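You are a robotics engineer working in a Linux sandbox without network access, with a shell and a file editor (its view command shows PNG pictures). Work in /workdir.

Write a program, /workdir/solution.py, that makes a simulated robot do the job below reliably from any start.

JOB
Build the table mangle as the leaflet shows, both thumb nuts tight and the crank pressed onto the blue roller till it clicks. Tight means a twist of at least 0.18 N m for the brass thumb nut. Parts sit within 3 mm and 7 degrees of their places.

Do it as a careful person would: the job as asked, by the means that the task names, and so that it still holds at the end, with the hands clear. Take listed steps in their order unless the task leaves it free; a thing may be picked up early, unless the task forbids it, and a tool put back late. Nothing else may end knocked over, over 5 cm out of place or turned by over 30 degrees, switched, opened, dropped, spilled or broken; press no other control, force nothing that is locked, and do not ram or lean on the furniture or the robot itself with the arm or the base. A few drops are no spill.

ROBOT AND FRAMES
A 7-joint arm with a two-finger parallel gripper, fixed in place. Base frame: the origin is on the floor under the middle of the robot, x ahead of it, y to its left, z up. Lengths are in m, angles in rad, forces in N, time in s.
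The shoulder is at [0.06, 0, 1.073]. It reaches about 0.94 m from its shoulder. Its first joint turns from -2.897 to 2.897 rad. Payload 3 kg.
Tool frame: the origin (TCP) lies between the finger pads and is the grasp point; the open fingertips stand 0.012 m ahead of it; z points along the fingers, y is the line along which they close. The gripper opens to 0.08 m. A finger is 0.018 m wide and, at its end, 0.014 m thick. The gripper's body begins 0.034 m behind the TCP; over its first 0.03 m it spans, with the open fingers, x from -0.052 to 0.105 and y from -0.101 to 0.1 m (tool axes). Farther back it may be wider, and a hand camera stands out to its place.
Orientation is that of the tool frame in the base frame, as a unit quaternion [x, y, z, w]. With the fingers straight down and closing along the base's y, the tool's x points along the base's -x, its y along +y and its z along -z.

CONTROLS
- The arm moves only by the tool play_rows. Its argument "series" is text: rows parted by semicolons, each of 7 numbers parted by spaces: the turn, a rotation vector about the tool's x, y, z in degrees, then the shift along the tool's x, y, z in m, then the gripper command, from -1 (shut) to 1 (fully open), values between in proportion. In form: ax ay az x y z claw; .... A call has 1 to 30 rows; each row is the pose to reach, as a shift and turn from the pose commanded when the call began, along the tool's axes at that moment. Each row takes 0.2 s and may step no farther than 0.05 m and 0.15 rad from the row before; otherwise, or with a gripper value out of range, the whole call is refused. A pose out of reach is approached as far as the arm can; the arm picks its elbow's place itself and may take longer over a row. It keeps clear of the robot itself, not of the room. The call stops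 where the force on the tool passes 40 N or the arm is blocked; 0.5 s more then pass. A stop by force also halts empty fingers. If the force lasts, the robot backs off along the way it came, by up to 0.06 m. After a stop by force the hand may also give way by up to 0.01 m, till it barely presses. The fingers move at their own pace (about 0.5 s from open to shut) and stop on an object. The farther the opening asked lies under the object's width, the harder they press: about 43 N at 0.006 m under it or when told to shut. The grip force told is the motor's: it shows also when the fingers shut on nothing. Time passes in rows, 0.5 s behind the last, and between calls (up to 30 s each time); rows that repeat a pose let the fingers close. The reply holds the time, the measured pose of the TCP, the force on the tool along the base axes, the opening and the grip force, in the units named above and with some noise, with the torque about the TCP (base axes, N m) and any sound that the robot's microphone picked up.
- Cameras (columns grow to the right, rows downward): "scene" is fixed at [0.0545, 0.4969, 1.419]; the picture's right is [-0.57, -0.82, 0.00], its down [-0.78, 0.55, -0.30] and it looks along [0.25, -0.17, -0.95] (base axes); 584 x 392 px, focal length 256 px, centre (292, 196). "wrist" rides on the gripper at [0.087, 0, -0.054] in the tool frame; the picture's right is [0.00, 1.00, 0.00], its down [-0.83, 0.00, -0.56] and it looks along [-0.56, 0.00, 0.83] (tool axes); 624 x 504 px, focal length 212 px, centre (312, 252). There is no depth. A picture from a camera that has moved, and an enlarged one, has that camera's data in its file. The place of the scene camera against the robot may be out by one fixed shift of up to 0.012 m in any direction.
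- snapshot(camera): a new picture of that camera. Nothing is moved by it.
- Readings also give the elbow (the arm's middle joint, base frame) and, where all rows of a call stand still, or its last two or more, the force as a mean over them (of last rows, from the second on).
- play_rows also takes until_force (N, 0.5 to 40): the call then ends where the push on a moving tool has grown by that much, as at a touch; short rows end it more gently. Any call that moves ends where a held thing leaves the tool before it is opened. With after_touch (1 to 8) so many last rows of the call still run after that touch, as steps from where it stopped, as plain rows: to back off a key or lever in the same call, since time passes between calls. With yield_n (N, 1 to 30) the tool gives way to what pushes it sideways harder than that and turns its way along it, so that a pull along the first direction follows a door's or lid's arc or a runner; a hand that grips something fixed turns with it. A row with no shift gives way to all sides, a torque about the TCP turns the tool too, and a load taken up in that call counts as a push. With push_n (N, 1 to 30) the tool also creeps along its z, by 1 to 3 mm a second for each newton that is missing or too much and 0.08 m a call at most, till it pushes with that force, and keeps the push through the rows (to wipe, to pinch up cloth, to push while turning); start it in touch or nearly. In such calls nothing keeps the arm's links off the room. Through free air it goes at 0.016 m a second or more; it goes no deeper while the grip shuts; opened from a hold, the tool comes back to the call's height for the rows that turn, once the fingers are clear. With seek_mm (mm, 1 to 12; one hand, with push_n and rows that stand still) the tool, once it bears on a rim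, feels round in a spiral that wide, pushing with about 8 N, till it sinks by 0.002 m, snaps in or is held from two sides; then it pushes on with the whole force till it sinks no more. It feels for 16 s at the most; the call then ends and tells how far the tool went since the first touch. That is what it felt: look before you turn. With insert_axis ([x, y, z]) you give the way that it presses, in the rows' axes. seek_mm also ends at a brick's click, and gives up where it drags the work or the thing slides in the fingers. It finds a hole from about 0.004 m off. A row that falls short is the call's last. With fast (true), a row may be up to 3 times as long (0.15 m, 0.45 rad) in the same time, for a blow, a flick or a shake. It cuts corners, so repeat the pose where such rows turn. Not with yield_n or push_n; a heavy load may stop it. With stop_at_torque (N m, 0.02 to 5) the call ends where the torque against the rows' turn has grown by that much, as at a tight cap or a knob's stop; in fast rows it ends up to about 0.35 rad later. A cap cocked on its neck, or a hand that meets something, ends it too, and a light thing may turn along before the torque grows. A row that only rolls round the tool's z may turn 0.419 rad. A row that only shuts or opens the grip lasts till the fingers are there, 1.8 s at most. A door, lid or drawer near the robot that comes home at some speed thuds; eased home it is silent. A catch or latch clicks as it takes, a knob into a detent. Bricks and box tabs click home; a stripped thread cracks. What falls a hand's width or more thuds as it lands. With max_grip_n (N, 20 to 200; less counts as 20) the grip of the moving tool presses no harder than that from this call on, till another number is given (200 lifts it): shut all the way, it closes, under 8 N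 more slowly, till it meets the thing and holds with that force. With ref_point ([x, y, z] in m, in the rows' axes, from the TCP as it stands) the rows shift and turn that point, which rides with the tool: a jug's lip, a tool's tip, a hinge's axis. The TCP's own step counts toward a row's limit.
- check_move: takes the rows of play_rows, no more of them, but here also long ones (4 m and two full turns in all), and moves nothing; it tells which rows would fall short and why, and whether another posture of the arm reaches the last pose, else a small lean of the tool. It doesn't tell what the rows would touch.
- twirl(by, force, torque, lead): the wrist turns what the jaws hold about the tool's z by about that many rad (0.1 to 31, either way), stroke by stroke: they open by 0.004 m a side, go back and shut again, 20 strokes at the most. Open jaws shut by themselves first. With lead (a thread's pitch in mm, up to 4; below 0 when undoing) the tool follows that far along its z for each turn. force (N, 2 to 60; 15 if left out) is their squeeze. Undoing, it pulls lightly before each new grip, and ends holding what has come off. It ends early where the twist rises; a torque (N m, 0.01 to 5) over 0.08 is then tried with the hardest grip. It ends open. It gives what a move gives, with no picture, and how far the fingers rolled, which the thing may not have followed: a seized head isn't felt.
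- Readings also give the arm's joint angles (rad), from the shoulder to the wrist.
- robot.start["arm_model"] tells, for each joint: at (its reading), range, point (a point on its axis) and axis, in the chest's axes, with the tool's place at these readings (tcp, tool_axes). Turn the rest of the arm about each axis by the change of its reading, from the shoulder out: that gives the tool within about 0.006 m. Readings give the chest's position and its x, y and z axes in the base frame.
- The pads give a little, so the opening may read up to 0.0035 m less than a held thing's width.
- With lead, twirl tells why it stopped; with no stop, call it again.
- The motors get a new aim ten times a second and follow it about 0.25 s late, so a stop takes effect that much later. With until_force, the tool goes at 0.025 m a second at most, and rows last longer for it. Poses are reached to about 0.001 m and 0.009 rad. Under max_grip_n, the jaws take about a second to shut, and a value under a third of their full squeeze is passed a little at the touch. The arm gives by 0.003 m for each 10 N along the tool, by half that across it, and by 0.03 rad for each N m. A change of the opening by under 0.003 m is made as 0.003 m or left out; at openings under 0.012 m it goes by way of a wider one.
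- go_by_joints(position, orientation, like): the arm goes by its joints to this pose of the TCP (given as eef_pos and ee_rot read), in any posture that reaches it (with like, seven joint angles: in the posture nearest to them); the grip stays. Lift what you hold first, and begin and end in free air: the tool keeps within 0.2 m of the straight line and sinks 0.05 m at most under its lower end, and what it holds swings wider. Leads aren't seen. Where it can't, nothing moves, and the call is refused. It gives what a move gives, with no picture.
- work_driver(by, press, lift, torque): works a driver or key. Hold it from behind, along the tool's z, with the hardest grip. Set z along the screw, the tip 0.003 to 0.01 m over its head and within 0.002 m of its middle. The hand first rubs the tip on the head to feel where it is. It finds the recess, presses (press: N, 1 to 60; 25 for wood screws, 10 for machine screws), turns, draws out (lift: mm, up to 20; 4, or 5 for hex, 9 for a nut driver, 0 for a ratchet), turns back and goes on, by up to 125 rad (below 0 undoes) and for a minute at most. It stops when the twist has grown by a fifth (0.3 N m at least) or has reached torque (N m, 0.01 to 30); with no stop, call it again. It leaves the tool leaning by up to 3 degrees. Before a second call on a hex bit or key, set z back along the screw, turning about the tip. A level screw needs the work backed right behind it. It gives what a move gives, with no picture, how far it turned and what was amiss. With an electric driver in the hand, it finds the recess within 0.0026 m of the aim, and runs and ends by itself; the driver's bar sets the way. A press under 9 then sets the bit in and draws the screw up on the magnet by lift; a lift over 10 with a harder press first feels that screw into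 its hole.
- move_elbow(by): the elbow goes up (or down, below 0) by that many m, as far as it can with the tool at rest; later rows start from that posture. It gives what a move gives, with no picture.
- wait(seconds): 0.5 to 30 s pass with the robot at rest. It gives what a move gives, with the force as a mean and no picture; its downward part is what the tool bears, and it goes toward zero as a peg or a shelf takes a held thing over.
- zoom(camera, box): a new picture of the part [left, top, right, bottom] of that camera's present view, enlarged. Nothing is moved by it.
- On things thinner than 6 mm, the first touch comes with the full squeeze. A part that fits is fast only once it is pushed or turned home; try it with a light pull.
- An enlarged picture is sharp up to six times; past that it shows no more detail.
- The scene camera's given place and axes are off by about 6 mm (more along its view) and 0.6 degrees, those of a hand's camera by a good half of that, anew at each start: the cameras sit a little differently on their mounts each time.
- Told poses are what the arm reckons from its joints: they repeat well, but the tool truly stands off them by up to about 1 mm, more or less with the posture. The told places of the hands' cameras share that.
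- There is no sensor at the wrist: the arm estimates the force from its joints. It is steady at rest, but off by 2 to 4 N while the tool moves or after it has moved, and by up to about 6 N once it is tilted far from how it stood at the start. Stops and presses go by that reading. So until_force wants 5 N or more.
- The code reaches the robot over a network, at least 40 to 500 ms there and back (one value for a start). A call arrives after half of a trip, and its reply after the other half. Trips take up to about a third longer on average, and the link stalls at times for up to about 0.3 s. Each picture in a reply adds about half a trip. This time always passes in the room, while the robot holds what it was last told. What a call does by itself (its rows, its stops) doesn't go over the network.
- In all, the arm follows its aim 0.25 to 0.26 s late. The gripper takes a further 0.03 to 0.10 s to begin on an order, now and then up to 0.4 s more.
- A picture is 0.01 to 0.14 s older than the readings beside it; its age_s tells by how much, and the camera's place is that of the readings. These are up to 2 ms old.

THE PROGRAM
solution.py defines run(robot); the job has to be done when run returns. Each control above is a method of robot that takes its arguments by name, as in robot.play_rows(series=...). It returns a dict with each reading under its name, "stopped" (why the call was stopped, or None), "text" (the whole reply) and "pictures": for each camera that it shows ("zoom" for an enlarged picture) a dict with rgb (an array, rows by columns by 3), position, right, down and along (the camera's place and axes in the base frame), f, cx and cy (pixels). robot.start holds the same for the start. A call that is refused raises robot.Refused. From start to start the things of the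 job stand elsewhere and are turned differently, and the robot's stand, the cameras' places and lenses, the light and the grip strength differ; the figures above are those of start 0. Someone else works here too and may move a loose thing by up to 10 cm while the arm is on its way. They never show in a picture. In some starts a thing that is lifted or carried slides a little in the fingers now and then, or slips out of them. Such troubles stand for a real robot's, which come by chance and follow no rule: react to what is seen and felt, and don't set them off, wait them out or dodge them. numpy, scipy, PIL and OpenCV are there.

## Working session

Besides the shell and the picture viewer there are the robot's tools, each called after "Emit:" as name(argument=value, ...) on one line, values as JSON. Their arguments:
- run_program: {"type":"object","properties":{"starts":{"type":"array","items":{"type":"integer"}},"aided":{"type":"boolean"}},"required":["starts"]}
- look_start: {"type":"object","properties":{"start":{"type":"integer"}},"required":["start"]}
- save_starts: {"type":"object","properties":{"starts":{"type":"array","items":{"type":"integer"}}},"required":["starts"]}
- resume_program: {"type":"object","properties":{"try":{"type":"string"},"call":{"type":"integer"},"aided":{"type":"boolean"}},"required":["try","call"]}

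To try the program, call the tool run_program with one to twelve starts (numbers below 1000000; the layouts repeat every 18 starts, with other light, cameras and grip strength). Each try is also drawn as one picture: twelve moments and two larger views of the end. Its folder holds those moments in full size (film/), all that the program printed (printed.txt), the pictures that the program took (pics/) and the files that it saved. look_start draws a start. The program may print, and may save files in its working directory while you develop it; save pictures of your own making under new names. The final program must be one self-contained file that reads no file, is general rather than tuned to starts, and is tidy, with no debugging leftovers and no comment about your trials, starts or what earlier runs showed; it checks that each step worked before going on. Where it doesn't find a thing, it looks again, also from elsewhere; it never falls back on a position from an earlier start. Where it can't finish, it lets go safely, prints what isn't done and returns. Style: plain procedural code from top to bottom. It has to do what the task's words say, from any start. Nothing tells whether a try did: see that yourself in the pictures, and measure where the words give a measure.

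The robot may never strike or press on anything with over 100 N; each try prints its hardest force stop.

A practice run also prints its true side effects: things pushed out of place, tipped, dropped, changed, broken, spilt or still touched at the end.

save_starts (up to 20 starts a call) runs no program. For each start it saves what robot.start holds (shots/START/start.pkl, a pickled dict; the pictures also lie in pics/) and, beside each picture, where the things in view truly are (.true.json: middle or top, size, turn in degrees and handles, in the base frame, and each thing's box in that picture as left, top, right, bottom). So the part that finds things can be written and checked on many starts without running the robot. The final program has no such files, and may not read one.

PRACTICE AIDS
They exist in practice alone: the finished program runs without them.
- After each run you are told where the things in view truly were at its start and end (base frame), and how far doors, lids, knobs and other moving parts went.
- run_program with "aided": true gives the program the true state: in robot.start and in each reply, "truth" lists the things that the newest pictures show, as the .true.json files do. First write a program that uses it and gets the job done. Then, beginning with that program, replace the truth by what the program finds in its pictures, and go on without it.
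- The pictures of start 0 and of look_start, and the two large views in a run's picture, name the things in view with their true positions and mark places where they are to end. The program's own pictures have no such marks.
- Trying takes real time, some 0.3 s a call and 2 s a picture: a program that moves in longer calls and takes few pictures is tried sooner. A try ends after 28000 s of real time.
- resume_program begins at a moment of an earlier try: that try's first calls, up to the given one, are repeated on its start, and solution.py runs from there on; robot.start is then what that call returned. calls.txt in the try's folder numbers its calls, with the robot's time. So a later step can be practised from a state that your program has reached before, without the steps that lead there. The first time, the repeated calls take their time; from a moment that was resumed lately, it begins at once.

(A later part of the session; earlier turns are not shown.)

```bash
cd /workdir && cat src/65_survey.py && cat src/60_look.py
```

```text
# ---------------------------------------------------------------- keeping track of the loose parts

def radius_of(name):
    return np.linalg.norm(np.diff(SHAPES[name]["span"], axis=0)) / 2 / MM


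def centre_of(part):
    return apply(part.T, middle_of(part.name))


def lean_of(name, T):
    """Degrees by which a part leans out of the way that it usually lies."""
    if name.endswith("roller"):
        return abs(tilt_of(T[:3, 0]) - 90)
    lean = tilt_of(T[:3, 2])
    return min(lean, 180 - lean) if name in ("spring", "crank") else lean


def lies_flat(part):
    lean = lean_of(part.name, part.T)
    return lean < 10 or part.name == "spring" and lean > 88


def right_way_up(name, T):
    """A spring is the same from both ends."""
    return T @ shift(z=24) @ turn(X, 180) if name == "spring" and T[2, 2] < 0 else T


def missing():
    """The names of the parts whose whereabouts are not known."""
    names = [step.name for step in STEPS]
    for part in state.built + state.loose + [state.held] * bool(state.held):
        names.remove(part.name)
    return names


def at_heights(name, T, view, heights):
    """Poses that look alike in a view: the part higher or lower on its line of sight."""
    ray = apply(T, middle_of(name)) - view.camera[:3, 3]
    return [pose(ray / ray[2] * mm * MM) @ T for mm in heights]


def has_room(name, T, but):
    """Whether a part could lie there: not in another part and not sunk in the ground."""
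    return least_room(SHAPES[name], T, ground()[:2] + standing(but)[:-1]) > -3.5


def plausible(part, views, but):
    return max(in_sight(some_points(part), view.tool, but) for view in views) > 0.5 and has_room(part.name, part.T, but)


def usual_guesses(name, spot, window, view):
    """Poses of a part that lies as it is wont to; a spring is tried a step lower and higher too."""
    heights = (0, -BOARD_HEIGHT, BOARD_HEIGHT) if name == "spring" else (0,)
    return [T for _, guess in guess_near(name, usual_turns(name), spot, window, view, 4)
            for T in at_heights(name, guess, view, heights)]


def odd_guesses(name, spot, window, views, but):
    """Poses of a part that has tumbled, or leans on something."""
    guesses = []
    for view, lift in product(views, (-BASE_HEIGHT, 0, BASE_HEIGHT) if name in LARGE else (0,)):
        hits = [T for _, T in guess_near(name, all_turns(name), spot, window, view, 80, lift)]
        if name not in (*LARGE, "spring"):
            fits = [fit(SHAPES[name], T, [view], trust((6, 6, 3), 8), (3, 2.5, 2, 1.5, 1)) for T in hits]
            hits = [T for T, _, _ in sorted(fits, key=lambda result: -result[1])]
        free = ([T for T in at_heights(name, hit, view, (0, -4, 4, -8, 8)) if has_room(name, T, but)] for hit in hits)
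        guesses += chain(*islice(filter(None, free), 5))
    return guesses


def best_match(names, spot, views, but=None):
    """Which of the named parts lies near a spot, and how, with the share of it that the views bear out."""
    best, most = None, 0.5
    for odd, name in product((False, True), names):
        window = 16 if but or name in SMALL else 40
        if not odd:
            guesses = usual_guesses(name, spot, window, views[0])
        elif most < (0.78 if name in SMALL else 0.62) or not lies_flat(best):
            guesses = odd_guesses(name, spot, window, views, but)
        else:
            continue
        T, edges, colour = refine(name, guesses + ([but.T] if but else []), views, standing(but))
        if T is not None: log('   %s %s e%.2f c%.2f lean %.0f' % (name, odd, edges, colour, lean_of(name, T)), plausible(Part(name, T), views, but))  # dev
        lead = ODD_LEAD * (2 if name == "spring" else 1) if odd and best and lies_flat(best) else 0
        if edges * colour > most + lead and plausible(Part(name, T), views, but):
            best, most = Part(name, right_way_up(name, T)), edges * colour
    seen_log(best, most, spot, views)  # dev
    return best, most


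def locate(part):
    """Measures how a loose part lies, from a second side if need be. Tells whether it is there, or else forgets it."""
    views = [None]
    for _ in range(2):
        if not (views := look_at(centre_of(part), radius_of(part.name) + 10, part, views[0])):
            break
        match, score = best_match([part.name], centre_of(part), views, part)
        if score > 0.58:
            part.T = match.T
            return True
    state.loose.remove(part)
    return False


def frame_in(views, reaches, belief=trust((6, 6, 0.7), (0.1, 0.1, 3))):
    """The frame's pose as the views show it, and the share of its edges that they bear out."""
    return fit(FRAME, state.frame, views, belief, reaches, placed(state.built + state.loose))[:2]


def follow_frame():
    """The frame stands loose on the board. Looks at the whole of it; if it has slid, so has all that is in it."""
    tools = [state.frame @ turn(Z, yaw) @ shift(15, 0, 290) @ pointing_down(0) for yaw in (-90, -150, -30, 90)]
    tool = next((tool for tool in tools if in_reach(tool)), tools[0])
    belief, screens = trust((20, 20, 0.5), (0.05, 0.05, 8)), placed(state.built + state.loose)
    if state.held:
        screens.append((SHAPES[state.held.name], tool @ state.held.T))
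        eye = (tool @ CAMERA)[:3, 3]
        if len(seen_edges(FRAME, state.frame, eye, screens[-1:])) < 0.6 * len(seen_edges(FRAME, state.frame, eye)):
            return
    travel(tool)
    for margin in 12, 120:
        view = photo(apply(state.frame, FRAME["corners"]), margin)
        guesses = [state.frame @ turn(Z, yaw) for yaw in range(-margin // 4, margin // 4 + 1, 3)]
        guesses = [state.frame] + [T for _, T in search(ROUGH_FRAME, guesses, view, 2, margin, 3)]
        T, share, _ = best_fit(FRAME, guesses, [view], belief, (6, 4, 3, 2, 1.5, 1), screens)
        log('whole frame %.2f' % share, g6(inv(state.frame) @ T, np.eye(4))); show(view, FRAME, T)  # dev
        if share > 0.5:
            break
    else:
        raise Trouble("the mangle's frame does not show where it stood")
    slid = at_height(pose(T[:3, 3]) @ turn(Z, heading(T[:, 0])), state.frame[2, 3]) @ inv(state.frame)
    ends = apply(state.frame, box((-UPRIGHT_X, UPRIGHT_X), (0,), (0,)) * MM)
    if np.abs(apply(slid, ends) - ends).max() > 1.5 * MM:
        log('FRAME MOVED %.2f' % share, g6(inv(state.board) @ slid @ state.frame, np.eye(4)))  # dev
        state.frame = slid @ state.frame
        for part in state.built:
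            part.T = slid @ part.T


def still_there(part, views):
    views = sorted(views, key=lambda view: np.linalg.norm(project(view, centre_of(part)) - WRIST_SIZE / 2))[:1]
    T, edges, colour = refine(part.name, [part.T], views, standing(part))
    log('   still', part.name, '%.2f %.2f' % (edges, colour), '%.1f' % distance(T, part.T)[0])  # dev
    return edges * min(colour / 0.75, 1) > 0.4 and distance(T, part.T)[0] < 7


def look_into(spot, wanted):
    """Goes close to a spot, to see whether one of the wanted parts lies there."""
    names = [name for name in dict.fromkeys(wanted) if spot.tints[name] > (0.15 if name == "black bearing" else 0.24)]
    large = [name for name in names if name in LARGE and spot.length > 60]
    small = [name for name in names if name not in LARGE]
    log('spot', on_board(spot.place).round(), 'len %.0f area %.0f' % (spot.length, spot.area), large, small)  # dev
    for names, radius in (large, 135), (small, 70 if "crank" in small else 36):
        views = names and look_at(spot.place, radius)
        match, score = best_match(names, spot.place, views) if views else (None, 0)
        if match:
            return match, score
    return None, 0


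def look_under(shelf, wanted):
    """Looks in from the side under the feed shelf, which can hide a small part."""
    names = [name for name in dict.fromkeys(wanted) if name in SMALL]
    views = names and look_at(apply(shelf.T, 8 * MM * Z), 55)
    places = apply(shelf.T, box((-36, -12, 12, 36), (-12, 12), (8,)) * MM) if views else ()
    return max([(None, 0)] + [best_match(names, place, views) for place in places], key=lambda match: match[1])


def survey():
    """Looks over the whole board for the missing parts, each time from a little elsewhere,
    and goes close to whatever lies there unexplained."""
    state.opening = FULL_OPENING
    views = survey_views((0, -70, 70)[state.surveys % 3])
    state.surveys += 1
    state.grey = np.median([board_colour(view) for view in views], axis=0)
    keep_views(views, 'wide')  # dev
    frame, share = frame_in(views[1:2], (9, 7, 5, 4, 3, 3))
    log('frame in survey %.2f' % share, g6(frame, state.frame))  # dev
    if share < 0.4 or distance(frame, state.frame)[0] > 4:
        follow_frame()
    state.loose = [part for part in state.loose if still_there(part, views)]
    for part in large_parts(views, [name for name in missing() if name in LARGE], placed(state.built + state.loose)):
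        state.loose.append(part)
        if state.surveys > 1:
            locate(part)
    log('survey, large done; missing', missing())  # dev
    tried, doubtful = [], []
    while missing() and len(tried) < 24:
        spot = next((spot for spot in stray_spots(views, placed(state.built + state.loose))
                     if all(np.linalg.norm(spot.place - place) > 10 * MM for place in tried)), None)
        if spot is None:
            break
        tried.append(spot.place)
        match, score = look_into(spot, missing())
        if match:
            (state.loose if score > 0.68 else doubtful).append(match)
    for shelf in [part for part in state.loose if part.name == "feed shelf"]:
        match, score = look_under(shelf, missing())
        if match:
            doubtful.insert(0 if score > 0.68 else len(doubtful), match)
    for match in doubtful:
        if match.name in missing() and least_room(SHAPES[match.name], match.T, placed(state.loose)) > -3:
            state.loose.append(match)
    state.unfound = missing()
    log('survey done; missing', missing())  # dev

# ---------------------------------------------------------------- looking

def pointing_down(yaw, tilt=0):
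    """Fingers down, the camera's side toward the heading yaw; a tilt above zero lifts the camera's side."""
    return turn(Z, yaw) @ turn(X, 180) @ turn(Y, tilt)


def extent(name, T):
    return apply(T, SHAPES[name]["box"])


def some_points(part):
    skin = SHAPES[part.name]["skin"]
    return apply(part.T, skin[::1 + len(skin) // 40])


def in_sight(points, tool, but=None):
    """The share of the points that nothing hides from the hand's camera."""
    return 1 - hidden(points, (tool @ CAMERA)[:3, 3], standing(but)[:-1]).mean()


def look_at(spot, radius, part=None, unlike=None):
    """Two pictures of a spot's surroundings, from two places a little apart that show most of the part there;
    none where the camera cannot get there. Unlike is a view from whose side they are not to be taken."""
    points = spot + box((-radius, radius), (-radius, radius), (-8, 12)) * MM
    targets = some_points(part) if part else spot + box((-8, 8), (-8, 8), (6,)) * MM
    options = []
    for height in np.array([0, 45, 110]) + max(140, 1.6 * radius):
        for slant in 22, 40:
            for yaw in range(0, 360, 30):
                eye = pose(spot) @ turn(Z, yaw) @ shift(height * np.tan(np.radians(slant)), 0, height)
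                if unlike is None or unit(unlike.camera[:2, 3] - spot[:2]) @ eye[:2, 0] < 0.2:
                    pair = [eye @ shift(y=side * 0.28 * height) @ pointing_down(0) @ pose(-CAMERA[:3, 3]) for side in ENDS]
                    options.append(SimpleNamespace(cost=height + 3 * slant, pair=pair))
    joints, margins = elbow_up([option.pair for option in options])
    for option, q, margin in zip(options, joints[::2], margins.reshape(-1, 2).min(1)):
        option.cost += 25 * abs(q[6] - state.joints[6]) + 400 * max(0, 0.22 - margin) if margin > 0.08 else np.inf
    best, least = None, np.inf
    for option in sorted(options, key=lambda option: option.cost):
        if option.cost >= least:
            break
        cost = option.cost + 300 * sum(1 - in_sight(targets, tool, part) for tool in option.pair)
        if cost < least and all(free_room(tool) > 22 and room_above(tool) > 10 for tool in option.pair):
            best, least = option, cost
    views = []
    for tool in sorted(best.pair if best else [], key=lambda tool: distance(tool, state.aim)[0]):
        travel(tool)
        views.append(photo(points, 0))
    return views


def find_frame():
    """Looks down on the bench till the frame shows, then measures it and the camera's mount from three sides."""
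    bench = bench_heading(state.robot.start["pictures"])
    for aside, out in (0, 440), (18, 390), (-18, 390), (0, 480), (40, 310), (-40, 310):
        above = pose(state.shoulder) @ turn(Z, bench + aside) @ shift(out, 0, 50) @ pointing_down(180, out / 20 - 12)
        glide(above)
        view = photo(apply(above, box((-900, 900), (-900, 900), (100,)) * MM))
        guesses = [T for _, T in search(ROUGH_FRAME, frame_guesses(view), view, 4, 50, 6)]
        if not guesses:
            continue
        rough, share, _ = best_fit(FRAME, guesses, [view], trust(30, (0.3, 0.3, 8)), (14, 12, 10, 8, 6, 6))
        log('overview', bench, aside, share)  # dev
        if share > 0.6 and measure_frame(pose(rough[:3, 3]) @ turn(Z, heading(rough[:, 0]))):
            state.board, view.camera = state.frame, view.told @ state.mount
            return find_leaflet(view)
    raise Trouble("the mangle's frame was not found")


def measure_frame(rough):
    facing = heading(state.shoulder - rough[:3, 3])
    front = heading(-rough[:, 1])
    front += 180 * (np.cos(np.radians(front - facing)) < 0)
    frame_views, pad_views = [], []
    for side in 0, -70, 70:
        tool = pose(rough[:3, 3]) @ turn(Z, front) @ shift(15, 1.6 * side, 290) @ pointing_down(side)
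        if not in_reach(tool):
            return False
        glide(tool)
        frame_views.append(photo(apply(rough, FRAME["corners"]), 8 if side else 22))
        if side:
            set_opening(70 if side < 0 else 30)
            pad_views.append(photo(apply(state.tool, hand_shapes(round(state.width))[0]["corners"]), 8))
            state.opening = FULL_OPENING
        else:
            guesses = [raised(rough, z) @ shift(y=-9) @ turn(Z, half + yaw) @ shift(y=9)
                       for z in range(-36, 37, 9) for half in (0, 180) for yaw in range(-6, 7, 2)]
            guesses = [T for _, T in search(ROUGH_FRAME, guesses, frame_views[0], 2, 30, 4)]
            rough, share, _ = best_fit(FRAME, guesses, frame_views, trust(20, (1, 1, 5)), (6, 4, 3, 2, 1.5))
            if share < 0.6:
                return False
    state.frame = rough
    return calibrate(frame_views, pad_views) > 0.5


def find_leaflet(view):
    """Measures where the leaflet stands, for the hand to keep clear of it; looks again from elsewhere if need be."""
    guesses = [state.board @ shift(x, y, -BOARD_HEIGHT) @ turn(Z, yaw)
               for x in range(-140, 221, 40) for y in range(70, 211, 20) for yaw in range(-24, 25, 3)]
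    for aside in 0, -130, 130, 0:
        found = [T for _, T in search(LEAFLET, guesses, view, 4, 16, 40)] or guesses[:1]
        T, share, _ = best_fit(LEAFLET, found, [view], trust((30, 30, 0.3), (0.1, 0.1, 8)), (14, 12, 10, 8, 6, 6),
                               [(FRAME, state.frame)])
        log('leaflet %.2f' % share, g6(T, state.frame), on_board(T[:3, 3]))  # dev
        if share > 0.7:
            state.leaflet = [(LEAFLET_STAND, T)]
            return
        glide(state.board @ shift(aside, -120, 330) @ pointing_down(-90, 10))
        view = photo(apply(state.board, box((-400, 450), (0, 300), (0, 260)) * MM))
    raise Trouble("the leaflet, which the hand has to keep clear of, was not found")


def survey_views(aside):
    """Three overlapping pictures of the whole board from above; the camera stands aside by so many millimetres."""
    views = []
    for x in sorted((-270, 30, 320), reverse=bool(on_board(state.tool[:3, 3])[0] > 30)):
        tools = [state.board @ shift(x * inward + aside, y, 360) @ pointing_down(-90, tilt) @ pose(-CAMERA[:3, 3])
                 for inward, y, tilt in ((1, -160, 20), (1, -170, 10), (0.85, -190, 0), (0.7, -220, 0))]
        travel(next((tool for tool in tools if in_reach(tool)), tools[-1]))
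        views.append(photo(apply(state.board, box((x - 225, x + 225), (-335, 110), (0,)) * MM), 0))
        views[-1].odd = standing_out(views[-1])
    return views
```

```bash
cd /workdir && cat src/80_build.py
```

```text
# ---------------------------------------------------------------- putting parts in

TIGHT = 0.18
TWO_WAYS = [np.eye(4), turn(Z, 180)]
ANY_WAY = [turn(Z, yaw) for yaw in range(0, 360, 15)]


def frame_from_here(marks, frame):
    """The frame's pose as the hand's camera sees it round the marks, free of the arm's own errors."""
    view = photo(apply(state.frame, marks * MM), 6)
    screens = placed(state.built) + [(SHAPES[state.held.name], view.tool @ state.held.T)]
    T, share, _ = fit(FRAME, frame, [view], trust(0.7, 0.1), (2.5, 2, 1.5, 1, 0.7, 0.7), screens)
    centre = pose(marks.mean(0) * MM); log('frame here %.2f' % share, g6(inv(state.frame) @ T @ centre, centre)); show(view, FRAME, T)  # dev
    return T if share > 0.4 else frame


def bring_near(step):
    """Carries the held part to where its way in begins, or in front of that, and makes sure of how it lies in the hand.
    Gives the tool's poses at the seat and at the beginning of the way in, both counted from the frame."""
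    held = state.held
    for _ in range(4):
        seat, room = seat_for(held.T, held.width, step, 0.045)
        log('seat room %.1f' % room)  # dev
        if room < 0.5:
            raise Trouble("the hand has no room to put the %s in as it holds it" % step.name)
        seat = seat @ inv(held.T)
        ways_in = [shift(z=mm) @ pose(-step.way * (step.depth + STAND_OFF) * MM) @ seat for mm in range(0, 61, 15)]
        front = state.frame @ pose(step.side * step.aside * MM)
        way_in = next((tool for tool in ways_in if not step.aside or free_room(front @ tool) > 5), ways_in[-1])
        carry_to(front @ way_in, [state.frame @ way_in, state.frame @ seat])
        before = held.T
        look_in_hand()
        if max(distance(before, held.T)) < 2:
            return seat @ before @ inv(held.T), way_in @ before @ inv(held.T)
    raise Trouble("the %s keeps sliding in the fingers" % step.name)


def slide_in(goal, way):
    """Feels the held part level along a way to a pose. Where it meets something, it is tried a little to each side.
    Gives the shift that got it there."""
    left = None
    for mm in 0, 3, -3, 6, -6:
        aside = pose(np.cross(way, Z) * mm * MM)
        if mm:
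            move(pose(-way * (left + 6) * MM) @ aside @ goal, step=5)
        left = feel(aside @ goal, way, 7)
        if left < 2:
            log('SLID IN', mm) if mm else None  # dev
            return aside
        move(pose(-way * (left + 6) * MM) @ aside @ goal, step=10)
    raise Trouble("the %s met something in front of its place" % state.held.name)


def line_up(step):
    """Brings the held part to its way in and measures it against the frame; gives the tool's pose at the seat."""
    seat, way_in = bring_near(step)
    x, _, z = step.place[:3, 3] / MM
    marks = box((x - 15, x + 15), (-30, 30), (90, 160)) if x else box((-110, 110), (-30, 30), (10, 160))
    frame, aside = state.frame, np.eye(4)
    if step.aside:
        frame = frame_from_here(marks if z > 50 else box((-110, 110), (-70, 0), (10, 60)), frame)
        move(frame @ pose(step.side * step.aside * MM) @ way_in)
        state.way_back = frame[:3, :3] @ step.side, state.aim
        aside = slide_in(frame @ way_in, -frame[:3, :3] @ step.side)
    state.way_back = -state.frame[:3, :3] @ step.way, state.aim
    return aside @ frame_from_here(marks, frame) @ seat


def work_in(seated, step, enough):
    """Feels the held part along its way to the seat till it is within so many millimetres. Where it catches, it is
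    tried a little to each side, first to the side that it is pushed to. One that stops just short of the seat
    again and again is home, and merely lies lower in the fingers than was thought."""
    way = state.frame[:3, :3] @ step.way
    sides = np.array([Y, np.cross(step.way, Y)]) @ state.frame[:3, :3].T
    beyond = 0 if step.early else 1.5
    for k, aside in enumerate([(0, 0), (1, 0), (-1, 0), (1.8, 0), (0, 1), (0, -1), (-1.8, 0)]):
        goal = pose((aside @ sides + beyond * way) * MM) @ seated
        if k:
            move(pose(-way * (left + 5) * MM) @ goal, step=5)
        left = feel(goal, way, step.force, max(12, step.depth / 5))
        if left - beyond < enough + 0.4 * k:
            log('WENT IN', step.name, k, ((aside @ sides) @ state.frame[:3, :3]).round(1), 'tool x', (state.aim[:3, 0] @ state.frame[:3, :3]).round(1)) if k else None  # dev
            return
        if not k:
            sides *= np.where(sides @ state.force < 0, -1, 1)[:, None]
        move(pose(-way * (left + 5) * MM) @ goal, step=10)
    raise Trouble("the %s did not go in" % step.name)


def lower_in(step):
    """Lets the held part down into its place and leaves it there."""
    work_in(line_up(step), step, 2)
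    shelf = step.name == "feed shelf"
    state.built.append(Part(step.name, raised(let_go(5 if shelf else 3).T, -step.early)))
    if shelf:
        back_out(45)
    draw_back()


def twist_after_turn():
    """Turns the tool on clockwise by a little, and gives the twist about the vertical that the arm then feels."""
    play([state.aim @ turn(Z, 4)] * 2)
    return state.reply["ft_torque"][2]


def tighten(over_nut):
    """Twirls the nut under the tool down its stud, then turns it on with the hardest grip till it bears a twist
    well over that asked for. The jaws open right then, before they ride over the nut's corners and push it back."""
    for _ in range(3):
        for _ in range(4):
            reply = note(state.robot.twirl(by=31, torque=0.3, lead=1))
            state.aim, state.opening = state.tool, state.width
            log('twirl', reply['stopped'], reply.get('fingers rolled'), on_board(state.tool[:3, 3]))  # dev
            if reply["stopped"]:
                break
        move(pose(over_nut, state.aim[:3, :3]) @ turn(Z, np.clip(np.degrees(-0.5 - state.joints[6]), -170, 170)), step=2)
        idle = np.mean([twist_after_turn() for _ in range(6)][1:])
        set_opening(0)
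        twists = []
        while len(twists) < 24 and (len(twists) < 3 or np.mean(twists[-3:]) < 1.6 * TIGHT):
            twists.append(twist_after_turn() - idle)
        log('TWIST idle %.2f' % idle, np.round(twists, 2), 'w %.1f' % state.width, state.heard)  # dev
        set_opening(37)
        if np.mean(twists[-3:]) >= 1.6 * TIGHT:
            return True
    return False


def screw_on(step):
    """Sets the held nut on its stud, searching round where it meets the stud's tip, and turns it till it is tight."""
    seated = line_up(step)
    if feel(seated, -Z, 8) > 1.5:
        play([state.aim] * 2, push_n=8, seek_mm=3)
        log('seek', state.reply['stopped'], g6(inv(state.frame) @ state.tool, inv(state.frame) @ seated))  # dev
    if (state.tool - seated)[2, 3] > 4 * MM:
        raise Trouble("the thumb nut did not go onto its stud")
    state.built.append(Part(step.name, raised(state.tool @ state.held.T, -step.early)))
    state.held = None
    if not tighten(at_height(state.tool, seated[2, 3] - (step.early - 0.5) * MM)[:3, 3]):
        state.faults.append("a thumb nut did not get tight")
    draw_back()


def press_on(step):
    """Slides the held crank onto the blue roller's shaft and presses till it clicks. The roller, which gives way
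    to the push, is drawn back to the middle, and the crank is left to sink till it hangs."""
    seated = line_up(step)
    way = state.frame[:3, :3] @ step.way
    state.heard = ""
    work_in(seated, step, 3)
    for _ in range(16):
        if "snap" in state.heard or "click" in state.heard:
            break
        play([pose(way * MM) @ state.aim] * 2)
        log('press', on_board(state.tool[:3, 3]), state.force @ state.frame[:3, :3], state.heard)  # dev
    else:
        raise Trouble("the crank did not click")
    state.built.append(Part(step.name, seated @ state.held.T))
    state.held, width = None, state.held.width
    play(line(state.aim, pose(way * ((seated - state.aim)[:3, 3] @ way)) @ state.aim, 2))
    set_opening(width + 6)
    back_out(60)
    note(state.robot.wait(seconds=25))


# ---------------------------------------------------------------- the leaflet's steps

def step_for(name, place, turns, depth, fasten=lower_in, early=0, way=-Z, lean=40, aside=0, side=-Y, force=11):
    """A step: the part's place in the frame, its like turns there, and how far before it the way in begins. The part
    is let go early by so much, and comes to its way in level from a side, from so far aside."""
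    seats = [pose(-way * early * MM) @ place @ T for T in turns]
    return SimpleNamespace(name=name, place=place, seats=seats, depth=depth, fasten=fasten, early=early, way=way,
                           lean=lean, aside=aside, side=side, force=force)


STEPS = [
    step_for("gutter", shift(z=12), TWO_WAYS, 15, early=2, aside=75),
    *[step_for("brass bearing", shift(s * UPRIGHT_X, 0, 30), TWO_WAYS, 38, early=67) for s in ENDS],
    step_for("plain roller", shift(z=51), TWO_WAYS, 95),
    step_for("blue roller", shift(z=89), TWO_WAYS[:1], 57),
    *[step_for("black bearing", shift(s * UPRIGHT_X, 0, 96), TWO_WAYS, 39) for s in ENDS],
    *[step_for("spring", shift(s * UPRIGHT_X, 0, 110), ANY_WAY, 25) for s in ENDS],
    step_for("top bar", shift(z=POST_TOP), TWO_WAYS, 26, aside=70),
    *[step_for("thumb nut", shift(s * UPRIGHT_X, -s * STUD_Y, 142), ANY_WAY, 11, screw_on, early=6, lean=2) for s in ENDS],
    step_for("crank", shift(124.5, 0, 89), [np.eye(4), turn(X, 180)], 18, press_on, way=-X, aside=45, side=X,
             force=8),
    step_for("feed shelf", shift(0, -52, 12), TWO_WAYS, 18, lean=70, aside=48, force=8),
]
BLUE_ROLLER = [step.name for step in STEPS].index("blue roller")


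def measure(part, step):
    """Looks how a part sits in the frame. Gives its offset from its place in the frame's millimetres and how many
    degrees it is askew, or None where it does not show there."""
    views = [None]
    for _ in range(2):
        views = look_at(centre_of(part), radius_of(part.name) + (22 if part.name in SMALL else 0), part, views[0])
        if not views:
            break
        frame, share = frame_in(views, (4, 3, 2, 1.5, 1, 0.7))
        if share < 0.3 or distance(frame @ step.place, state.frame @ step.place)[0] > 2.5:
            log('frame in doubt %.2f' % share, g6(frame @ step.place, state.frame @ step.place))  # dev
            follow_frame()
            frame, share = frame_in(views, (4, 3, 2, 1.5, 1, 0.7))
        seen = frame @ inv(state.frame)
        screens = [(FRAME, frame)] + [(SHAPES[other.name], seen @ other.T) for other in state.built if other is not part]
        guesses, belief = [seen @ part.T, frame @ step.place], trust(2, 3)
        if part.name == "crank":
            guesses = [frame @ step.place @ turn(X, angle) for angle in range(-180, 1, 10)]
        elif part.name.endswith("roller"):
            guesses = [frame @ shift(x) @ step.place for x in (-3, 0, 3)]
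        elif part.name == "gutter":
            belief = trust((2, 2, 0.3), (0.5, 0.5, 3))
        elif part.name == "spring":
            guesses, belief = [frame @ shift(z=z) @ step.place for z in (0, 10)], trust((2, 2, 0.03), 3)
        T, share, _ = best_fit(SHAPES[part.name], guesses, views, belief, (3, 2, 1.5, 1, 0.7, 0.5), screens)
        built_log(part, step, inv(frame) @ T, share, views, T, frame)  # dev
        if share > (0.45 if part.name in ("spring", "crank") else 0.56):
            part.T = inv(seen) @ T
            return offset_of(inv(frame) @ T, step)
    return None


def offset_of(T, step):
    point = middle_of(step.name) * (step.name != "crank")
    axes = [0] if step.name == "crank" or step.name.endswith("roller") else [2] if len(step.seats) > 2 else [0, 2]
    askew = max(np.degrees(np.arccos(min(1, abs(T[:3, k] @ step.place[:3, k])))) for k in axes)
    return (apply(T, point) - apply(step.place, point)) / MM, askew


def grip_in_frame(part, tools, width, opening):
    """Shuts the jaws on a part that is built in, in the roomiest of the tool's poses; gives that pose."""
    tools = [tool for tool in tools if in_reach(tool, tool @ shift(z=-HOVER))]
    tool = max(tools, key=lambda tool: least_room(PALM, tool, standing()), default=None)
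    if tool is None or least_room(PALM, tool, standing()) < 0:
        raise Trouble("the hand cannot get at the %s" % part.name)
    state.opening = opening
    travel(tool @ shift(z=-1.5 * HOVER), [tool])
    close_on(tool, -tool[:3, 2], width)
    return tool


def slide_roller(part, mm):
    """Slides a roller along its axis, holding it by its body, or by the crank's hub once that is on."""
    by_hub = any(other.name == "crank" for other in state.built)
    z, width = on_board(part.T[:3, 3])[2], 22 if by_hub else 38
    places = [(-31, 0, 0), (31, 180, 0), (-39, 0, -8), (39, 180, -8)]
    if by_hub:
        places = [(127.5 - mm, yaw, tilt) for yaw, tilt in ((180, 22), (180, 28), (0, -28), (0, -34))]
    grip_in_frame(part, [state.frame @ shift(x, 0, z + 3 * by_hub) @ pointing_down(yaw, tilt) for x, yaw, tilt in places],
                  width, width + 12)
    ease_to(pose(state.frame[:3, 0] * mm * MM) @ state.tool)
    set_opening(width + 12)
    draw_back()


def off_its_peg(step):
    """Looks straight down on a step's spring. Gives by how many millimetres, along the rollers, it stands off its
    bearing's peg and off its place in the frame; noughts where the picture does not tell."""
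    top = state.frame @ step.place @ shift(z=24)
    tools = [top @ shift(z=115) @ pointing_down(yaw) @ pose(-CAMERA[:3, 3]) for yaw in range(0, 360, 30)]
    travel(min(tools, key=lambda tool: distance(tool, state.aim)[1] + 1000 * (not in_reach(tool))))
    view = photo(apply(top, box((-12, 12), (-16, 16), (-24, 0)) * MM), 3)
    frame = frame_in([view], (3, 2, 1.5, 1, 0.7))[0]
    rocked = [frame @ step.place @ shift(z=-13) @ turn(X, degrees) @ shift(z=-1) for degrees in (-5, 0, 5)]
    bearing, share, _ = best_fit(SHAPES["black bearing"], rocked, [view], trust((1, 1, 0.05), (0.05, 0.05, 3)),
                                 (1.5, 1, 0.7, 0.5), [(FRAME, frame), (SHAPES["spring"], frame @ step.place)])
    guesses = [bearing @ shift(*offset) for offset in box((-1, 0, 1), (-1, 0, 1), (14,))]
    coil, coil_share, _ = best_fit(TOP_COIL, guesses, [view], trust((2, 2, 0.05), 0.05), (1, 0.7, 0.5, 0.4))
    log('PEG %.2f %.2f' % (share, coil_share), ((inv(bearing) @ coil)[:2, 3] / MM).round(2), 'bearing', g6(inv(frame) @ bearing @ shift(z=14), step.place)[:3], 'coil', (apply(inv(frame) @ coil, [0, 0, .021]) / MM).round(1)); show(view, TOP_COIL, coil); show(view, 'black bearing', bearing, 1)  # dev
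    return [(inv(T) @ coil)[0, 3] / MM * (min(share, coil_share) > 0.5) for T in (bearing, frame @ step.place)]


def centre_spring(number):
    """A spring has play on its peg, and so has its bearing in the frame. Where the two add up,
    the spring is set back on the peg."""
    spring = state.built[number]
    for _ in range(2):
        off, in_all = off_its_peg(STEPS[number])
        if not 0.4 < abs(off) < 2.5 or in_all * np.sign(off) < 1.2:
            return
        x = apply(inv(state.frame), centre_of(spring))[0] / MM
        tool = grip_in_frame(spring, [state.frame @ shift(x, 0, 130) @ pointing_down(yaw) for yaw in (90, -90)], 17.2, 26)
        across = pose(-state.frame[:3, 0] * (off + 0.3 * np.sign(off)) * MM)
        ease_to(raised(across @ tool, 1))
        log('CENTRE spring %.1f' % off, g6(inv(state.frame) @ state.tool, inv(state.frame) @ across @ tool))  # dev
        spring.T = across @ spring.T
        set_opening(26)
        draw_back()


def centre_roller(number):
    """A roller has play along its axis and can creep; this keeps it in the middle."""
    part, step = state.built[number], STEPS[number]
    for _ in range(3):
        found = measure(part, step)
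        if found is None or abs(found[0][0]) < 1.3:
            return
        log('CENTRE', part.name, found[0])  # dev
        slide_roller(part, -found[0][0])


def confirm(number):
    """Checks that a step's part sits in its place. One that does not, or turns up elsewhere, counts as loose again."""
    part, step = state.built[number], STEPS[number]
    if step.name.endswith("roller"):
        centre_roller(number)
    if step.name == "spring":
        centre_spring(number)
    found = measure(part, step)
    if sits_well(found, 2.8) or step.fasten is not lower_in:
        return
    lacking = missing().count(step.name)
    state.built.remove(part)
    if found:
        state.loose.append(part)
    else:
        survey()
        if missing().count(step.name) > lacking:
            return state.built.append(part)
    raise Trouble("the %s does not sit as it should" % step.name)


def sits_well(found, mm):
    return found is not None and np.linalg.norm(found[0]) < mm and found[1] < 7


def after_slip(step):
    """A part that slipped out right over its place may have fallen into it, and is looked for there first."""
    part, state.slipped = state.slipped, None
    place = state.frame @ step.place
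    if part.name == step.name and np.linalg.norm((part.T - place)[:2, 3]) < 12 * MM:
        if step.fasten is lower_in:
            state.built.append(Part(step.name, place))
        elif step.fasten is screw_on:
            state.loose.append(Part(step.name, raised(place, step.early)))


def carry_out(number):
    """One step of the leaflet, tried again where something goes wrong."""
    step = STEPS[number]
    checkpoint(); log('=====', number, step.name)  # dev
    for _ in range(8):
        try:
            draw_back()
            if state.slipped:
                after_slip(step)
            if len(state.built) == number:
                mishaps = state.held.mishaps if state.held else 0
                if state.held and (mishaps > 1 or state.held.name != step.name):
                    put_down()
                if mishaps:
                    follow_frame()
                if not state.held:
                    if step.name == "black bearing":
                        centre_roller(BLUE_ROLLER)
                    fetch(step)
                step.fasten(step)
            return confirm(number)
        except (Trouble, state.robot.Refused) as trouble:
            print("Trying again: %s." % trouble)
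            if state.held:
                state.held.mishaps += 1
            log('TROUBLE', trouble); checkpoint()  # dev
    raise Trouble("the %s could not be fitted" % step.name)


def inspect():
    """A last look at all that is built, but for the springs, which are shut in under the top bar."""
    centre_roller(BLUE_ROLLER)
    for part, step in zip(state.built, STEPS):
        if step.name != "spring" and not sits_well(measure(part, step), 3):
            state.faults.append("the %s may not sit in its place" % step.name)


def clear_hand():
    """Sets down what is still held, if need be right where the hand is, and takes the hand well away."""
    for attempt in range(4):
        try:
            draw_back()
            if state.held and attempt < 3:
                put_down()
            elif state.held:
                set_down_at(at_height(state.aim, state.board[2, 3]))
            state.opening = FULL_OPENING
            return travel(state.board @ shift(0, -170, 280) @ pointing_down(-90))
        except (Trouble, state.robot.Refused) as trouble:
            print("Trying again: %s." % trouble)
    state.faults.append("the hand could not be taken away")


def begin(robot):
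    arm = {key: np.array(value) for key, value in robot.start["arm_model"].items()}
    arm["chest"] = np.array(robot.start["chest position"])
    vars(state).update(robot=robot, arm=arm, shoulder=arm["chest"] + arm["point"][0], mount=np.eye(4),
                       focal=robot.start["pictures"]["wrist"]["f"], opening=FULL_OPENING, heard="", way_back=None,
                       built=[], loose=[], leaflet=[], held=None, faults=[], surveys=0, unfound=None, slipped=None,
                       failed=[])
    note(robot.start)
    state.aim = state.tool


def run(robot):
    robot = Spy(robot)  # dev
    resume(robot) if CP else None  # dev
    if not CP:  # dev
        begin(robot)
    try:
        if not CP:  # dev
            find_frame()
        for number in range(len(state.built), len(STEPS)):
            carry_out(number)
        inspect()
    except (Trouble, robot.Refused) as trouble:
        state.faults.append(str(trouble))
    if state.leaflet:
        clear_hand()
    if len(state.built) < len(STEPS):
        state.faults.append("still to be fitted: " + ", ".join(step.name for step in STEPS[len(state.built):]))
    print("Not done: %s." % "; ".join(state.faults) if state.faults else "The mangle is built.")
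    report()  # dev
```

```bash
cd /workdir && cat src/70_grip.py
```

```text
# ---------------------------------------------------------------- taking hold of parts and putting them down

HOVER = 38
STAND_OFF = 10


def around(count):
    return [turn(Z, 180 * k / count)[:3, 0] for k in range(count)]


def grip_spots(part):
    """Where a part can be gripped from above: (point, line of closing, width, tilts of the tool, cost)."""
    name = part.name
    slight, wide = (0, 8, 16, -8, -16, 26), (0, 10, -10, 15, -15, 25, -25, -30, 35, 46)
    if name == "gutter":
        return ([((x, 0, 20), Y, 55.4, slight, abs(x) / 10) for x in (0, 20, -20, 39, -39, 47, -47)]
                + [((x, s * 26.5, 17), Y, 3, slight, 20) for s in ENDS for x in (0, 39, -39)]
                + [((s * 90.5, y, 17), X, 3, wide, 20 + abs(y) / 4) for s in ENDS for y in (0, 12, -12)])
    if name.endswith("roller"):
        return [((x, 0, 0), Y, 38, slight, abs(x) / 5) for x in (0, 12, -12, 22, -22, 31, -31, 47, -47)]
    if name == "top bar":
        return ([((x, 0, 22.5), Y, 13.8, slight, abs(x) / 5) for x in (0, 12, -12, 22, -22, 31, -31)]
                + [((x, 0, 4), Y, 58, slight, 30 + abs(x) / 5) for x in (0, 40, -40)]
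                + [((x, s * 24, 4), Z, 7.8, slight, 30 + abs(x) / 5) for s in ENDS for x in (0, 40, -40)])
    if name.endswith("bearing"):
        peg = [((0, 0, 28.7), X, 9, (0, 10, -10, 15, -15), 0)] if name == "black bearing" else []
        return peg + [((0, y, 7), X, 23, wide, abs(y)) for y in (0, 3, -3)] + [((0, 0, 7), Y, 27.8, wide, 12)]
    if name == "spring":
        return [((0, 0, z), axis, 17.2, wide, cost) for z, cost in ((21, 3), (18, 0), (12, 10)) for axis in around(8)]
    if name == "thumb nut":
        return [((0, 0, 10.5), turn(Z, 15)[:3, :3] @ axis, 25, wide, 0) for axis in around(6)]
    if name == "crank":
        return [((x, 0, 0), Y, 22, tilts, 5 - x + cost) for x in (1, 3, 5)
                for tilts, cost in (((-16, -22, -28), 0), ((0, 16, 22, 28), 25))] + [((48, 58, 0), Y, 18.7, wide, 60)]
    if lean_of(name, part.T) < 30:
        return [((x, 0, 53), Y, 43.8, slight, abs(x) / 5) for x in (0, 30, -30)]
    return [((s * 65, 0, z), X, 16, wide + (-38,), abs(z - 25) / 2) for s in ENDS for z in (25, 14, 8)]


def squared_up(held, point, axis):
    """How a part lies in the hand once the jaws have closed on it along an axis through a point."""
    across = held[:3, :3] @ axis
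    spot = apply(held, np.array(point) * MM)
    straight = Rotation.align_vectors([Y * np.sign(across[1])], [across])[0].as_matrix()
    return pose(spot * [1, 0, 1], straight) @ pose(-spot) @ held


def grip_at(part, tool, point, axis, width, cost, back=Z):
    return SimpleNamespace(tool=tool, point=point, axis=axis, width=width, cost=cost, back=back,
                           held=squared_up(inv(tool) @ part.T, point, axis))


def within_reach(grips):
    """Those grips that the arm reaches, the plainest first. A grip that has failed twice is left out."""
    if not grips:
        return []
    joints, margins = reach_margins([(grip.tool, raised(grip.tool, HOVER), pose(grip.back * HOVER * MM) @ grip.tool)
                                     for grip in grips])
    margins = margins.reshape(-1, 3).min(1)
    for grip, q, margin in zip(grips, joints[::3], margins):
        grip.cost += abs(q[6] - 0.8) + 30 * max(0, 0.2 - margin)
        alike = [T for T in state.failed if distance(grip.tool, T)[0] < 6 and abs(grip.tool[:3, 1] @ T[:3, 1]) > 0.95]
        failures = sum(distance(grip.tool, T)[1] < 12 for T in alike)
        grip.cost += 30 * (len(alike) + failures) if margin > 0.08 and failures < 2 else np.inf
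    return sorted((grip for grip in grips if grip.cost < np.inf), key=lambda grip: grip.cost)


def too_low(tool, opening):
    """By how many millimetres the tool has to rise for the fingertips to keep off the ground."""
    tips = apply(tool, hand_shapes(round(opening))[0]["corners"])
    return max(0, (ground_at(tips, 2) - tips[:, 2]).max() / MM + 2.3)


def top_grips(part):
    """Ways to take a part from above as it lies. The hand may go some way with a slope of the line of closing,
    and may roll a little round a roller. The gutter is best measured with the camera over its nearer end."""
    grips = []
    for point, axis, width, tilts, cost in grip_spots(part):
        across = part.T[:3, :3] @ axis
        slope = 90 - tilt_of(across)
        rolls = (0, 4, -4) if part.name.endswith("roller") else {0, np.clip(slope, -20, 20) * (abs(slope) > 8)}
        if part.name == "spring":
            rolls, tilts = (0,) * int(abs(slope) < 12), (0,) if lean_of(part.name, part.T) < 5 and point[2] > 12 else tilts
        for roll, tilt, side in product(rolls, tilts, (90, -90)):
            if abs(slope - roll) < np.degrees(np.arcsin(min(0.55, 13 / width))):
                upright = pose(apply(part.T, np.array(point) * MM)) @ turn(np.cross(across, Z), roll)
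                tool = upright @ pointing_down(heading(across) + side, tilt)
                rise = too_low(tool, width + (24 if roll else 6))
                awkward = cost + abs(tilt) / 4 + abs(roll) / 2 + abs(slope - roll) / 3 + 4 * max(0, rise - 10)
                if part.name == "gutter" and (part.T[:3, :3] @ point) @ tool[:3, 0] < 0:
                    awkward += 8
                back = -tool[:3, 2] if part.name == "feed shelf" else upright[:3, 2]
                grips.append(grip_at(part, raised(tool, rise), point, axis, width, awkward, back))
    return within_reach(grips)


def leg_grips(shelf):
    """Ways to take the feed shelf by a leg, from the side: in its place the rollers leave no room above it."""
    grips = []
    for side, end, (yaw, z) in product(TWO_WAYS, ENDS, ((25, 29), (12, 27), (0, 26))):
        leg = side @ shift(end * 65, 0, z)
        held_at = leg @ turn(Z, end * yaw) @ shift(y=-6) @ pointing_down(90, 62)
        tool = shelf.T @ held_at
        if tilt_of(-tool[:3, 2]) < 68 and not too_low(tool, 36):
            grips.append(grip_at(shelf, tool, leg[:3, 3] / MM, held_at[:3, 1], 16, 25 - yaw, -tool[:3, 2]))
    return within_reach(grips)


def pick_room(part, grip):
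    """Sets how far the jaws open for a grip, and gives the hand's clearance on the way in to it.
    A grip from which the part does not show well counts as tighter."""
    tools = [pose(grip.back * mm * MM) @ grip.tool for mm in (0, 6, 12, 21, 30, HOVER)]
    options = []
    for play in 7, 4:
        opening = grip.width + 2 * play
        own = [least_room(hand_shapes(round(opening))[1], tool, placed([part])) for tool in tools]
        around_it = [hand_room(tool, opening, part) for tool in tools[:1] + tools[2::3]]
        options.append((min(play, *around_it, 0.6 + 1.2 * min(own[1:])) * (own[0] >= 0), opening))
    room, grip.opening = max(options)
    if room < 1:
        return 0
    if least_room(hand_shapes(round(grip.width))[1], grip.tool, standing(part)) < 0.5 or not approachable(tools[-1]):
        return 0
    return max(min(room, 2), room - 8 * (1 - in_sight(some_points(part), grip.tool, part)))


def best_of(options, room_for, enough):
    """The option with the least cost, where each millimetre of room short of enough costs dearly."""
    best, least = None, np.inf
    for option in sorted(options, key=lambda option: option.cost):
        if option.cost >= least:
            break
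        room = room_for(option)
        cost = option.cost + 6 * max(0, enough - room)
        if room > 1 and cost < least:
            best, least = option, cost
    return best


def seat_for(held, width, step, play=0.08):
    """The step's place, among its like turns, that leaves the hand most room and the joints some play; and that room."""
    best = None, -1
    backs = [pose(-step.way * step.depth * share * MM) for share in (0, 0.5, 1)]
    backs += [pose((step.side * mm - step.way * STAND_OFF) * MM) @ backs[-1] for mm in (15, 30) if step.aside]
    tools = [[state.frame @ back @ seat @ inv(held) for back in backs] for seat in step.seats]
    joints, margins = reach_margins(tools)
    for seat, path, q, margin in zip(step.seats, tools, joints[::len(backs)], margins.reshape(-1, len(backs))):
        if margin.min() > play and tilt_of(-path[0][:3, 2]) < step.lean:
            room = min(hand_room(tool, width + 6) for tool in path)
            room = min(room, 12) * min(1, 0.5 + 2 * margin.min()) - 0.1 * abs(q[6] - 0.8)
            best = max(best, (seat, room), key=lambda option: option[1])
    return best


def plan_grip(part, step):
    """A grip in which the part can be put in its place."""
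    def room_for(grip):
        room = pick_room(part, grip)
        return min(room + 4, seat_for(grip.held, grip.width, step)[1]) if room > 1.5 else 0

    if part.name == "feed shelf":
        return best_of(leg_grips(part), room_for, 9)
    if lean_of(part.name, part.T) < (5 if part.name in SMALL else 10):
        return best_of(top_grips(part), room_for, 9)
    return None


def way_down(name, held, width):
    """How to hold the tool to set a held part down on the origin, and what that costs: mainly the lean left over.
    The feed shelf would topple from a lean, so it is laid on its side where it cannot be stood up."""
    options = []
    for tilt, roll in product(range(-36, 65, 2), (0, 16, -16) if name == "top bar" else (0,)):
        tool = turn(X, roll) @ pointing_down(0, tilt)
        corners = apply(tool @ held, SHAPES[name]["corners"])
        tool = pose(-np.r_[apply(tool @ held, middle_of(name))[:2], corners[:, 2].min()]) @ tool
        fall = max(0, 1 - apply(tool, hand_shapes(round(width + 10))[1]["corners"])[:, 2].min() / MM,
                   3 - apply(tool, PALM["corners"])[:, 2].min() / MM)
        lean = lean_of(name, tool @ held)
        if name == "feed shelf" and lean > 5:
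            lean = 15 + abs(lean - SHELF_ON_SIDE)
        options.append((lean + 4 * fall + abs(tilt) / 20, raised(tool, fall)))
    return min(options, key=lambda option: option[0])


def plan_shift(part):
    """A grip in which the part can be set down elsewhere, as upright as may be."""
    grips = top_grips(part)
    for grip in grips:
        grip.cost += 1.5 * way_down(part.name, grip.held, grip.width)[0]
    return best_of(grips, lambda grip: pick_room(part, grip), 4)


def check_again(part):
    """A last look from close by, unless a neighbour hides the part. Sets its pose right and tells by how much,
    or forgets it where it is no longer there."""
    if in_sight(some_points(part), state.tool, part) < 0.5:
        return np.eye(4)
    view = photo(extent(part.name, part.T), 5)
    belief = trust((1.5, 1.5, 0.1 if part.name == "spring" else 0.7), (0.5, 0.5, 2))
    T, share, _ = fit(SHAPES[part.name], part.T, [view], belief, screens=standing(part))
    log('hover fit %.2f' % share, g6(T, part.T)); show(view, part.name, T)  # dev
    if share < 0.45 or distance(T, part.T)[0] > 4:
        state.loose.remove(part)
        raise Trouble("the %s is no longer where it was" % part.name)
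    moved, part.T = T @ inv(part.T), T
    return moved


def look_in_hand():
    """Measures how the part lies between the fingers. Once seen there it is taken to stay so,
    unless the picture clearly shows that it has swung about the line of closing, or else that it has slid."""
    held = state.held
    doubt = trust(0.05, 0.1) if held.seen else trust((1, 1, 0.2), (0.2, 0.2, 1))
    view = photo(extent(held.name, state.tool @ held.T), 16 if held.name in LARGE else 8)
    shape, screens = SHAPES[held.name], standing()
    free, reaches = trust((2, 0.2, 2), (0.6, 2, 0.6), view.tool), (3, 2, 1.5, 1, 0.7, 0.5)
    T, share, _ = fit(shape, view.tool @ held.T, [view], doubt, reaches[1:], screens)
    guesses = [view.tool @ turn(Y, a) @ held.T for a in ((-3, -1.5, 1.5, 3) if held.seen else (0,))]
    if held.name == "black bearing" and held.width < 12:
        guesses += [view.tool @ held.T @ turn(Z, a) for a in (-16, -12, -8, -4, 4, 8, 12, 16)]
    swung = best_fit(shape, guesses, [view], doubt, reaches[1:], screens)
    log('swung %.2f/%.2f' % (share, swung[1]), g6(inv(view.tool) @ swung[0], held.T))  # dev
    if swung[1] > share + 0.06:
        T, share, _ = swung
    for along, down, swings in ((-3, 0, 3), (0, 3), (-8, 0, 8)), (range(-10, 11, 4), (0, 4, 8, 12), range(-60, 61, 10)):
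        guesses = [view.tool @ shift(x, 0, z) @ turn(Y, a) @ held.T for x in along for z in down for a in swings]
        if len(guesses) > 20:
            guesses = sorted(guesses, key=lambda guess: -fit(shape, guess, [view], free, (3, 2))[1])[:8]
        slid = best_fit(shape, guesses, [view], free, reaches, screens)
        log('in hand %.2f/%.2f w %.1f' % (share, slid[1], state.width), g6(inv(view.tool) @ T, held.T), g6(inv(view.tool) @ slid[0], held.T))  # dev
        if slid[1] > share + 0.14:
            T, share, _ = slid
        if share > 0.55:
            break
    show(view, held.name, T)  # dev
    if share < 0.35:
        raise Trouble("the %s does not lie in the hand as it should" % held.name)
    held.T, held.seen = inv(view.tool) @ T, True


def close_on(tool, back, width):
    """Feels the open hand in to a pose and shuts it on something of that width."""
    state.way_back = back, state.aim
    move(pose(back * (HOVER - 8) * MM) @ tool, step=15)
    left = feel(tool, -back, 8, HOVER)
    if left > 5:
        state.unfound = None
        raise Trouble("the fingers met something on their way in")
    if state.reply["stopped"]:
        move(pose(back * 1.5 * MM) @ state.aim)
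    opening = state.opening
    set_opening(0)
    log('gripped w %.1f of %.1f F' % (state.width, width), state.force.round(1), g6(state.tool, tool))  # dev
    if not -4 < state.width - width < 2.5:
        set_opening(opening)
        state.unfound = None
        raise Trouble("the jaws did not close on the part as they should")


def pick(part, grip):
    log('grip', part.name, np.round(grip.point), grip.axis, 'tilt %.0f' % np.degrees(np.arcsin(grip.tool[2, 0])), grip.opening)  # dev
    state.opening = grip.opening
    state.failed.append(grip.tool)
    travel(pose(grip.back * HOVER * MM) @ grip.tool, [grip.tool, raised(grip.tool, 1.5 * HOVER)])
    close_on(check_again(part) @ grip.tool, grip.back, grip.width)
    state.failed.clear()
    state.loose.remove(part)
    state.held = SimpleNamespace(name=part.name, width=grip.width, mishaps=0, seen=False,
                                 T=squared_up(inv(state.tool) @ part.T, grip.point, grip.axis))
    state.way_back = Z, raised(state.aim, HOVER)
    if in_sight(some_points(part), state.tool) > 0.7:
        look_in_hand()
    draw_back()


def let_go(play=3):
    """Opens the jaws a little; gives the part as it was left."""
    held, state.held = state.held, None
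    part = Part(held.name, state.tool @ held.T)
    set_opening(held.width + 2 * play)
    return part


def levelled(name, T):
    """A part as it comes to rest on the board when it is let go in a pose."""
    T = right_way_up(name, T)
    rolls = (0, 180) if name == "crank" else (0, *TOPPLED.get(name, ()))
    up = min(((T @ turn(X, -roll))[:3, 2] for roll in rolls), key=tilt_of)
    R = Rotation.align_vectors([Z], [up])[0].as_matrix() if tilt_of(up) < 45 else np.eye(3)
    return resting(name, pose(R=R) @ T, apply(T, middle_of(name)))


def free_places(held):
    """Tool poses that set the held part down on a free spot of the board, the handiest first."""
    drop = way_down(held.name, held.T, held.width)[1]
    spots = apply(state.board, box(range(-350, 420, 30), range(-240, 0, 30), (0,)) * MM)
    taken = np.vstack([apply(T, shape["skin"][::5]) for shape, T in standing()])
    room = np.array([np.linalg.norm(taken[:, :2] - spot[:2], axis=1).min() / MM for spot in spots])
    tools = np.array([pose(spot) @ turn(Z, yaw) @ drop for spot in spots[room > 40] for yaw in range(0, 360, 30)])
    joints, margins = reach_margins(tools)
    costs = (np.linalg.norm(tools[:, :2, 3] - state.aim[:2, 3], axis=1) / MM / 8 + 5 * np.abs(joints[:, 6] - 0.8)
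             - 100 * np.minimum(margins, 0.35) - np.repeat(np.minimum(room[room > 40], 40 + 1.3 * radius_of(held.name)), 12))
    return [tools[k] for k in np.argsort(costs) if margins[k] > 0.1]


def spot_for(held):
    """Where to set the held part down: if it can be, so that it can be taken to its place from there."""
    step = next(step for step in STEPS if step.name == held.name)
    hand = [PALM, hand_shapes(round(held.width + 10))[1]]
    fair = []
    for tool in free_places(held):
        part = Part(held.name, levelled(held.name, tool @ held.T))
        if (all(distance(tool, failed)[0] > 50 for failed in state.failed)
                and ground_at(extent(part.name, part.T)).min() == state.board[2, 3] and in_reach(raised(tool, 2 * HOVER))
                and least_room(SHAPES[part.name], part.T, standing()) > 18
                and all(least_room(shape, tool, standing()) > 10 for shape in hand) and approachable(raised(tool, 20))
                and keeps_clear(raised(tool, 160), [raised(tool, 20)], 7)):
            state.loose.append(part)
            handy = plan_grip(part, step)
            state.loose.remove(part)
            if handy:
                return tool
            fair.append(tool)
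            if len(fair) > 40:
                break
    if not fair:
        raise Trouble("there is no free spot for the %s" % held.name)
    return fair[0]


def set_down_at(tool):
    """Lowers the held part toward a pose of the tool till it stands, and leaves it there."""
    state.way_back = Z, state.aim
    if feel(tool, -Z, 7, HOVER) > 4:
        state.unfound = None
    part = let_go(5)
    state.loose.append(Part(part.name, levelled(part.name, part.T)))
    back_out(HOVER)


def put_down():
    tool = spot_for(state.held)
    log('put down', state.held.name, on_board(tool[:3, 3]), 'tilt %.0f' % np.degrees(np.arcsin(tool[2, 0])), 'lean %.0f' % lean_of(state.held.name, tool @ state.held.T))  # dev
    state.failed.append(tool)
    travel(raised(tool, 20), [tool, tool @ shift(z=-HOVER)])
    state.failed.clear()
    set_down_at(tool)


def in_the_way(part):
    """A neighbour without which the part could be taken."""
    others = [other for other in state.loose if other is not part]
    for other in sorted(others, key=lambda other: np.linalg.norm(centre_of(other) - centre_of(part)))[:5]:
        state.loose.remove(other)
        grip = plan_shift(part)
        state.loose.append(other)
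        if grip and plan_shift(other):
            return other
    raise Trouble("the hand cannot get at the %s" % part.name)


def shelf_in_mind(part):
    """The feed shelf is tall and tippy: before the hand goes down near it, it is looked at. Tells whether it is there."""
    return all(locate(other) for other in list(state.loose) if other is not part and other.name == "feed shelf"
               and np.linalg.norm(centre_of(other) - centre_of(part)) < 0.32)


def fetch(step):
    """Finds a part for the step and takes it; one that lies badly, or is in the way, is first set down elsewhere."""
    for _ in range(6):
        if missing() != state.unfound or all(part.name != step.name for part in state.loose):
            survey()
        parts = [part for part in state.loose if part.name == step.name]
        if not parts:
            raise Trouble("no %s was found" % step.name)
        part = min(parts, key=lambda part: (lean_of(part.name, part.T) // 5, -on_board(centre_of(part))[0]))
        if not (locate(part) and shelf_in_mind(part)):
            continue
        if grip := plan_grip(part, step):
            return pick(part, grip)
        if not (grip := plan_shift(part)):
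            part = in_the_way(part)
            grip = locate(part) and plan_shift(part)
        if grip:
            pick(part, grip)
            put_down()
    raise Trouble("the %s could not be laid handy" % step.name)
```

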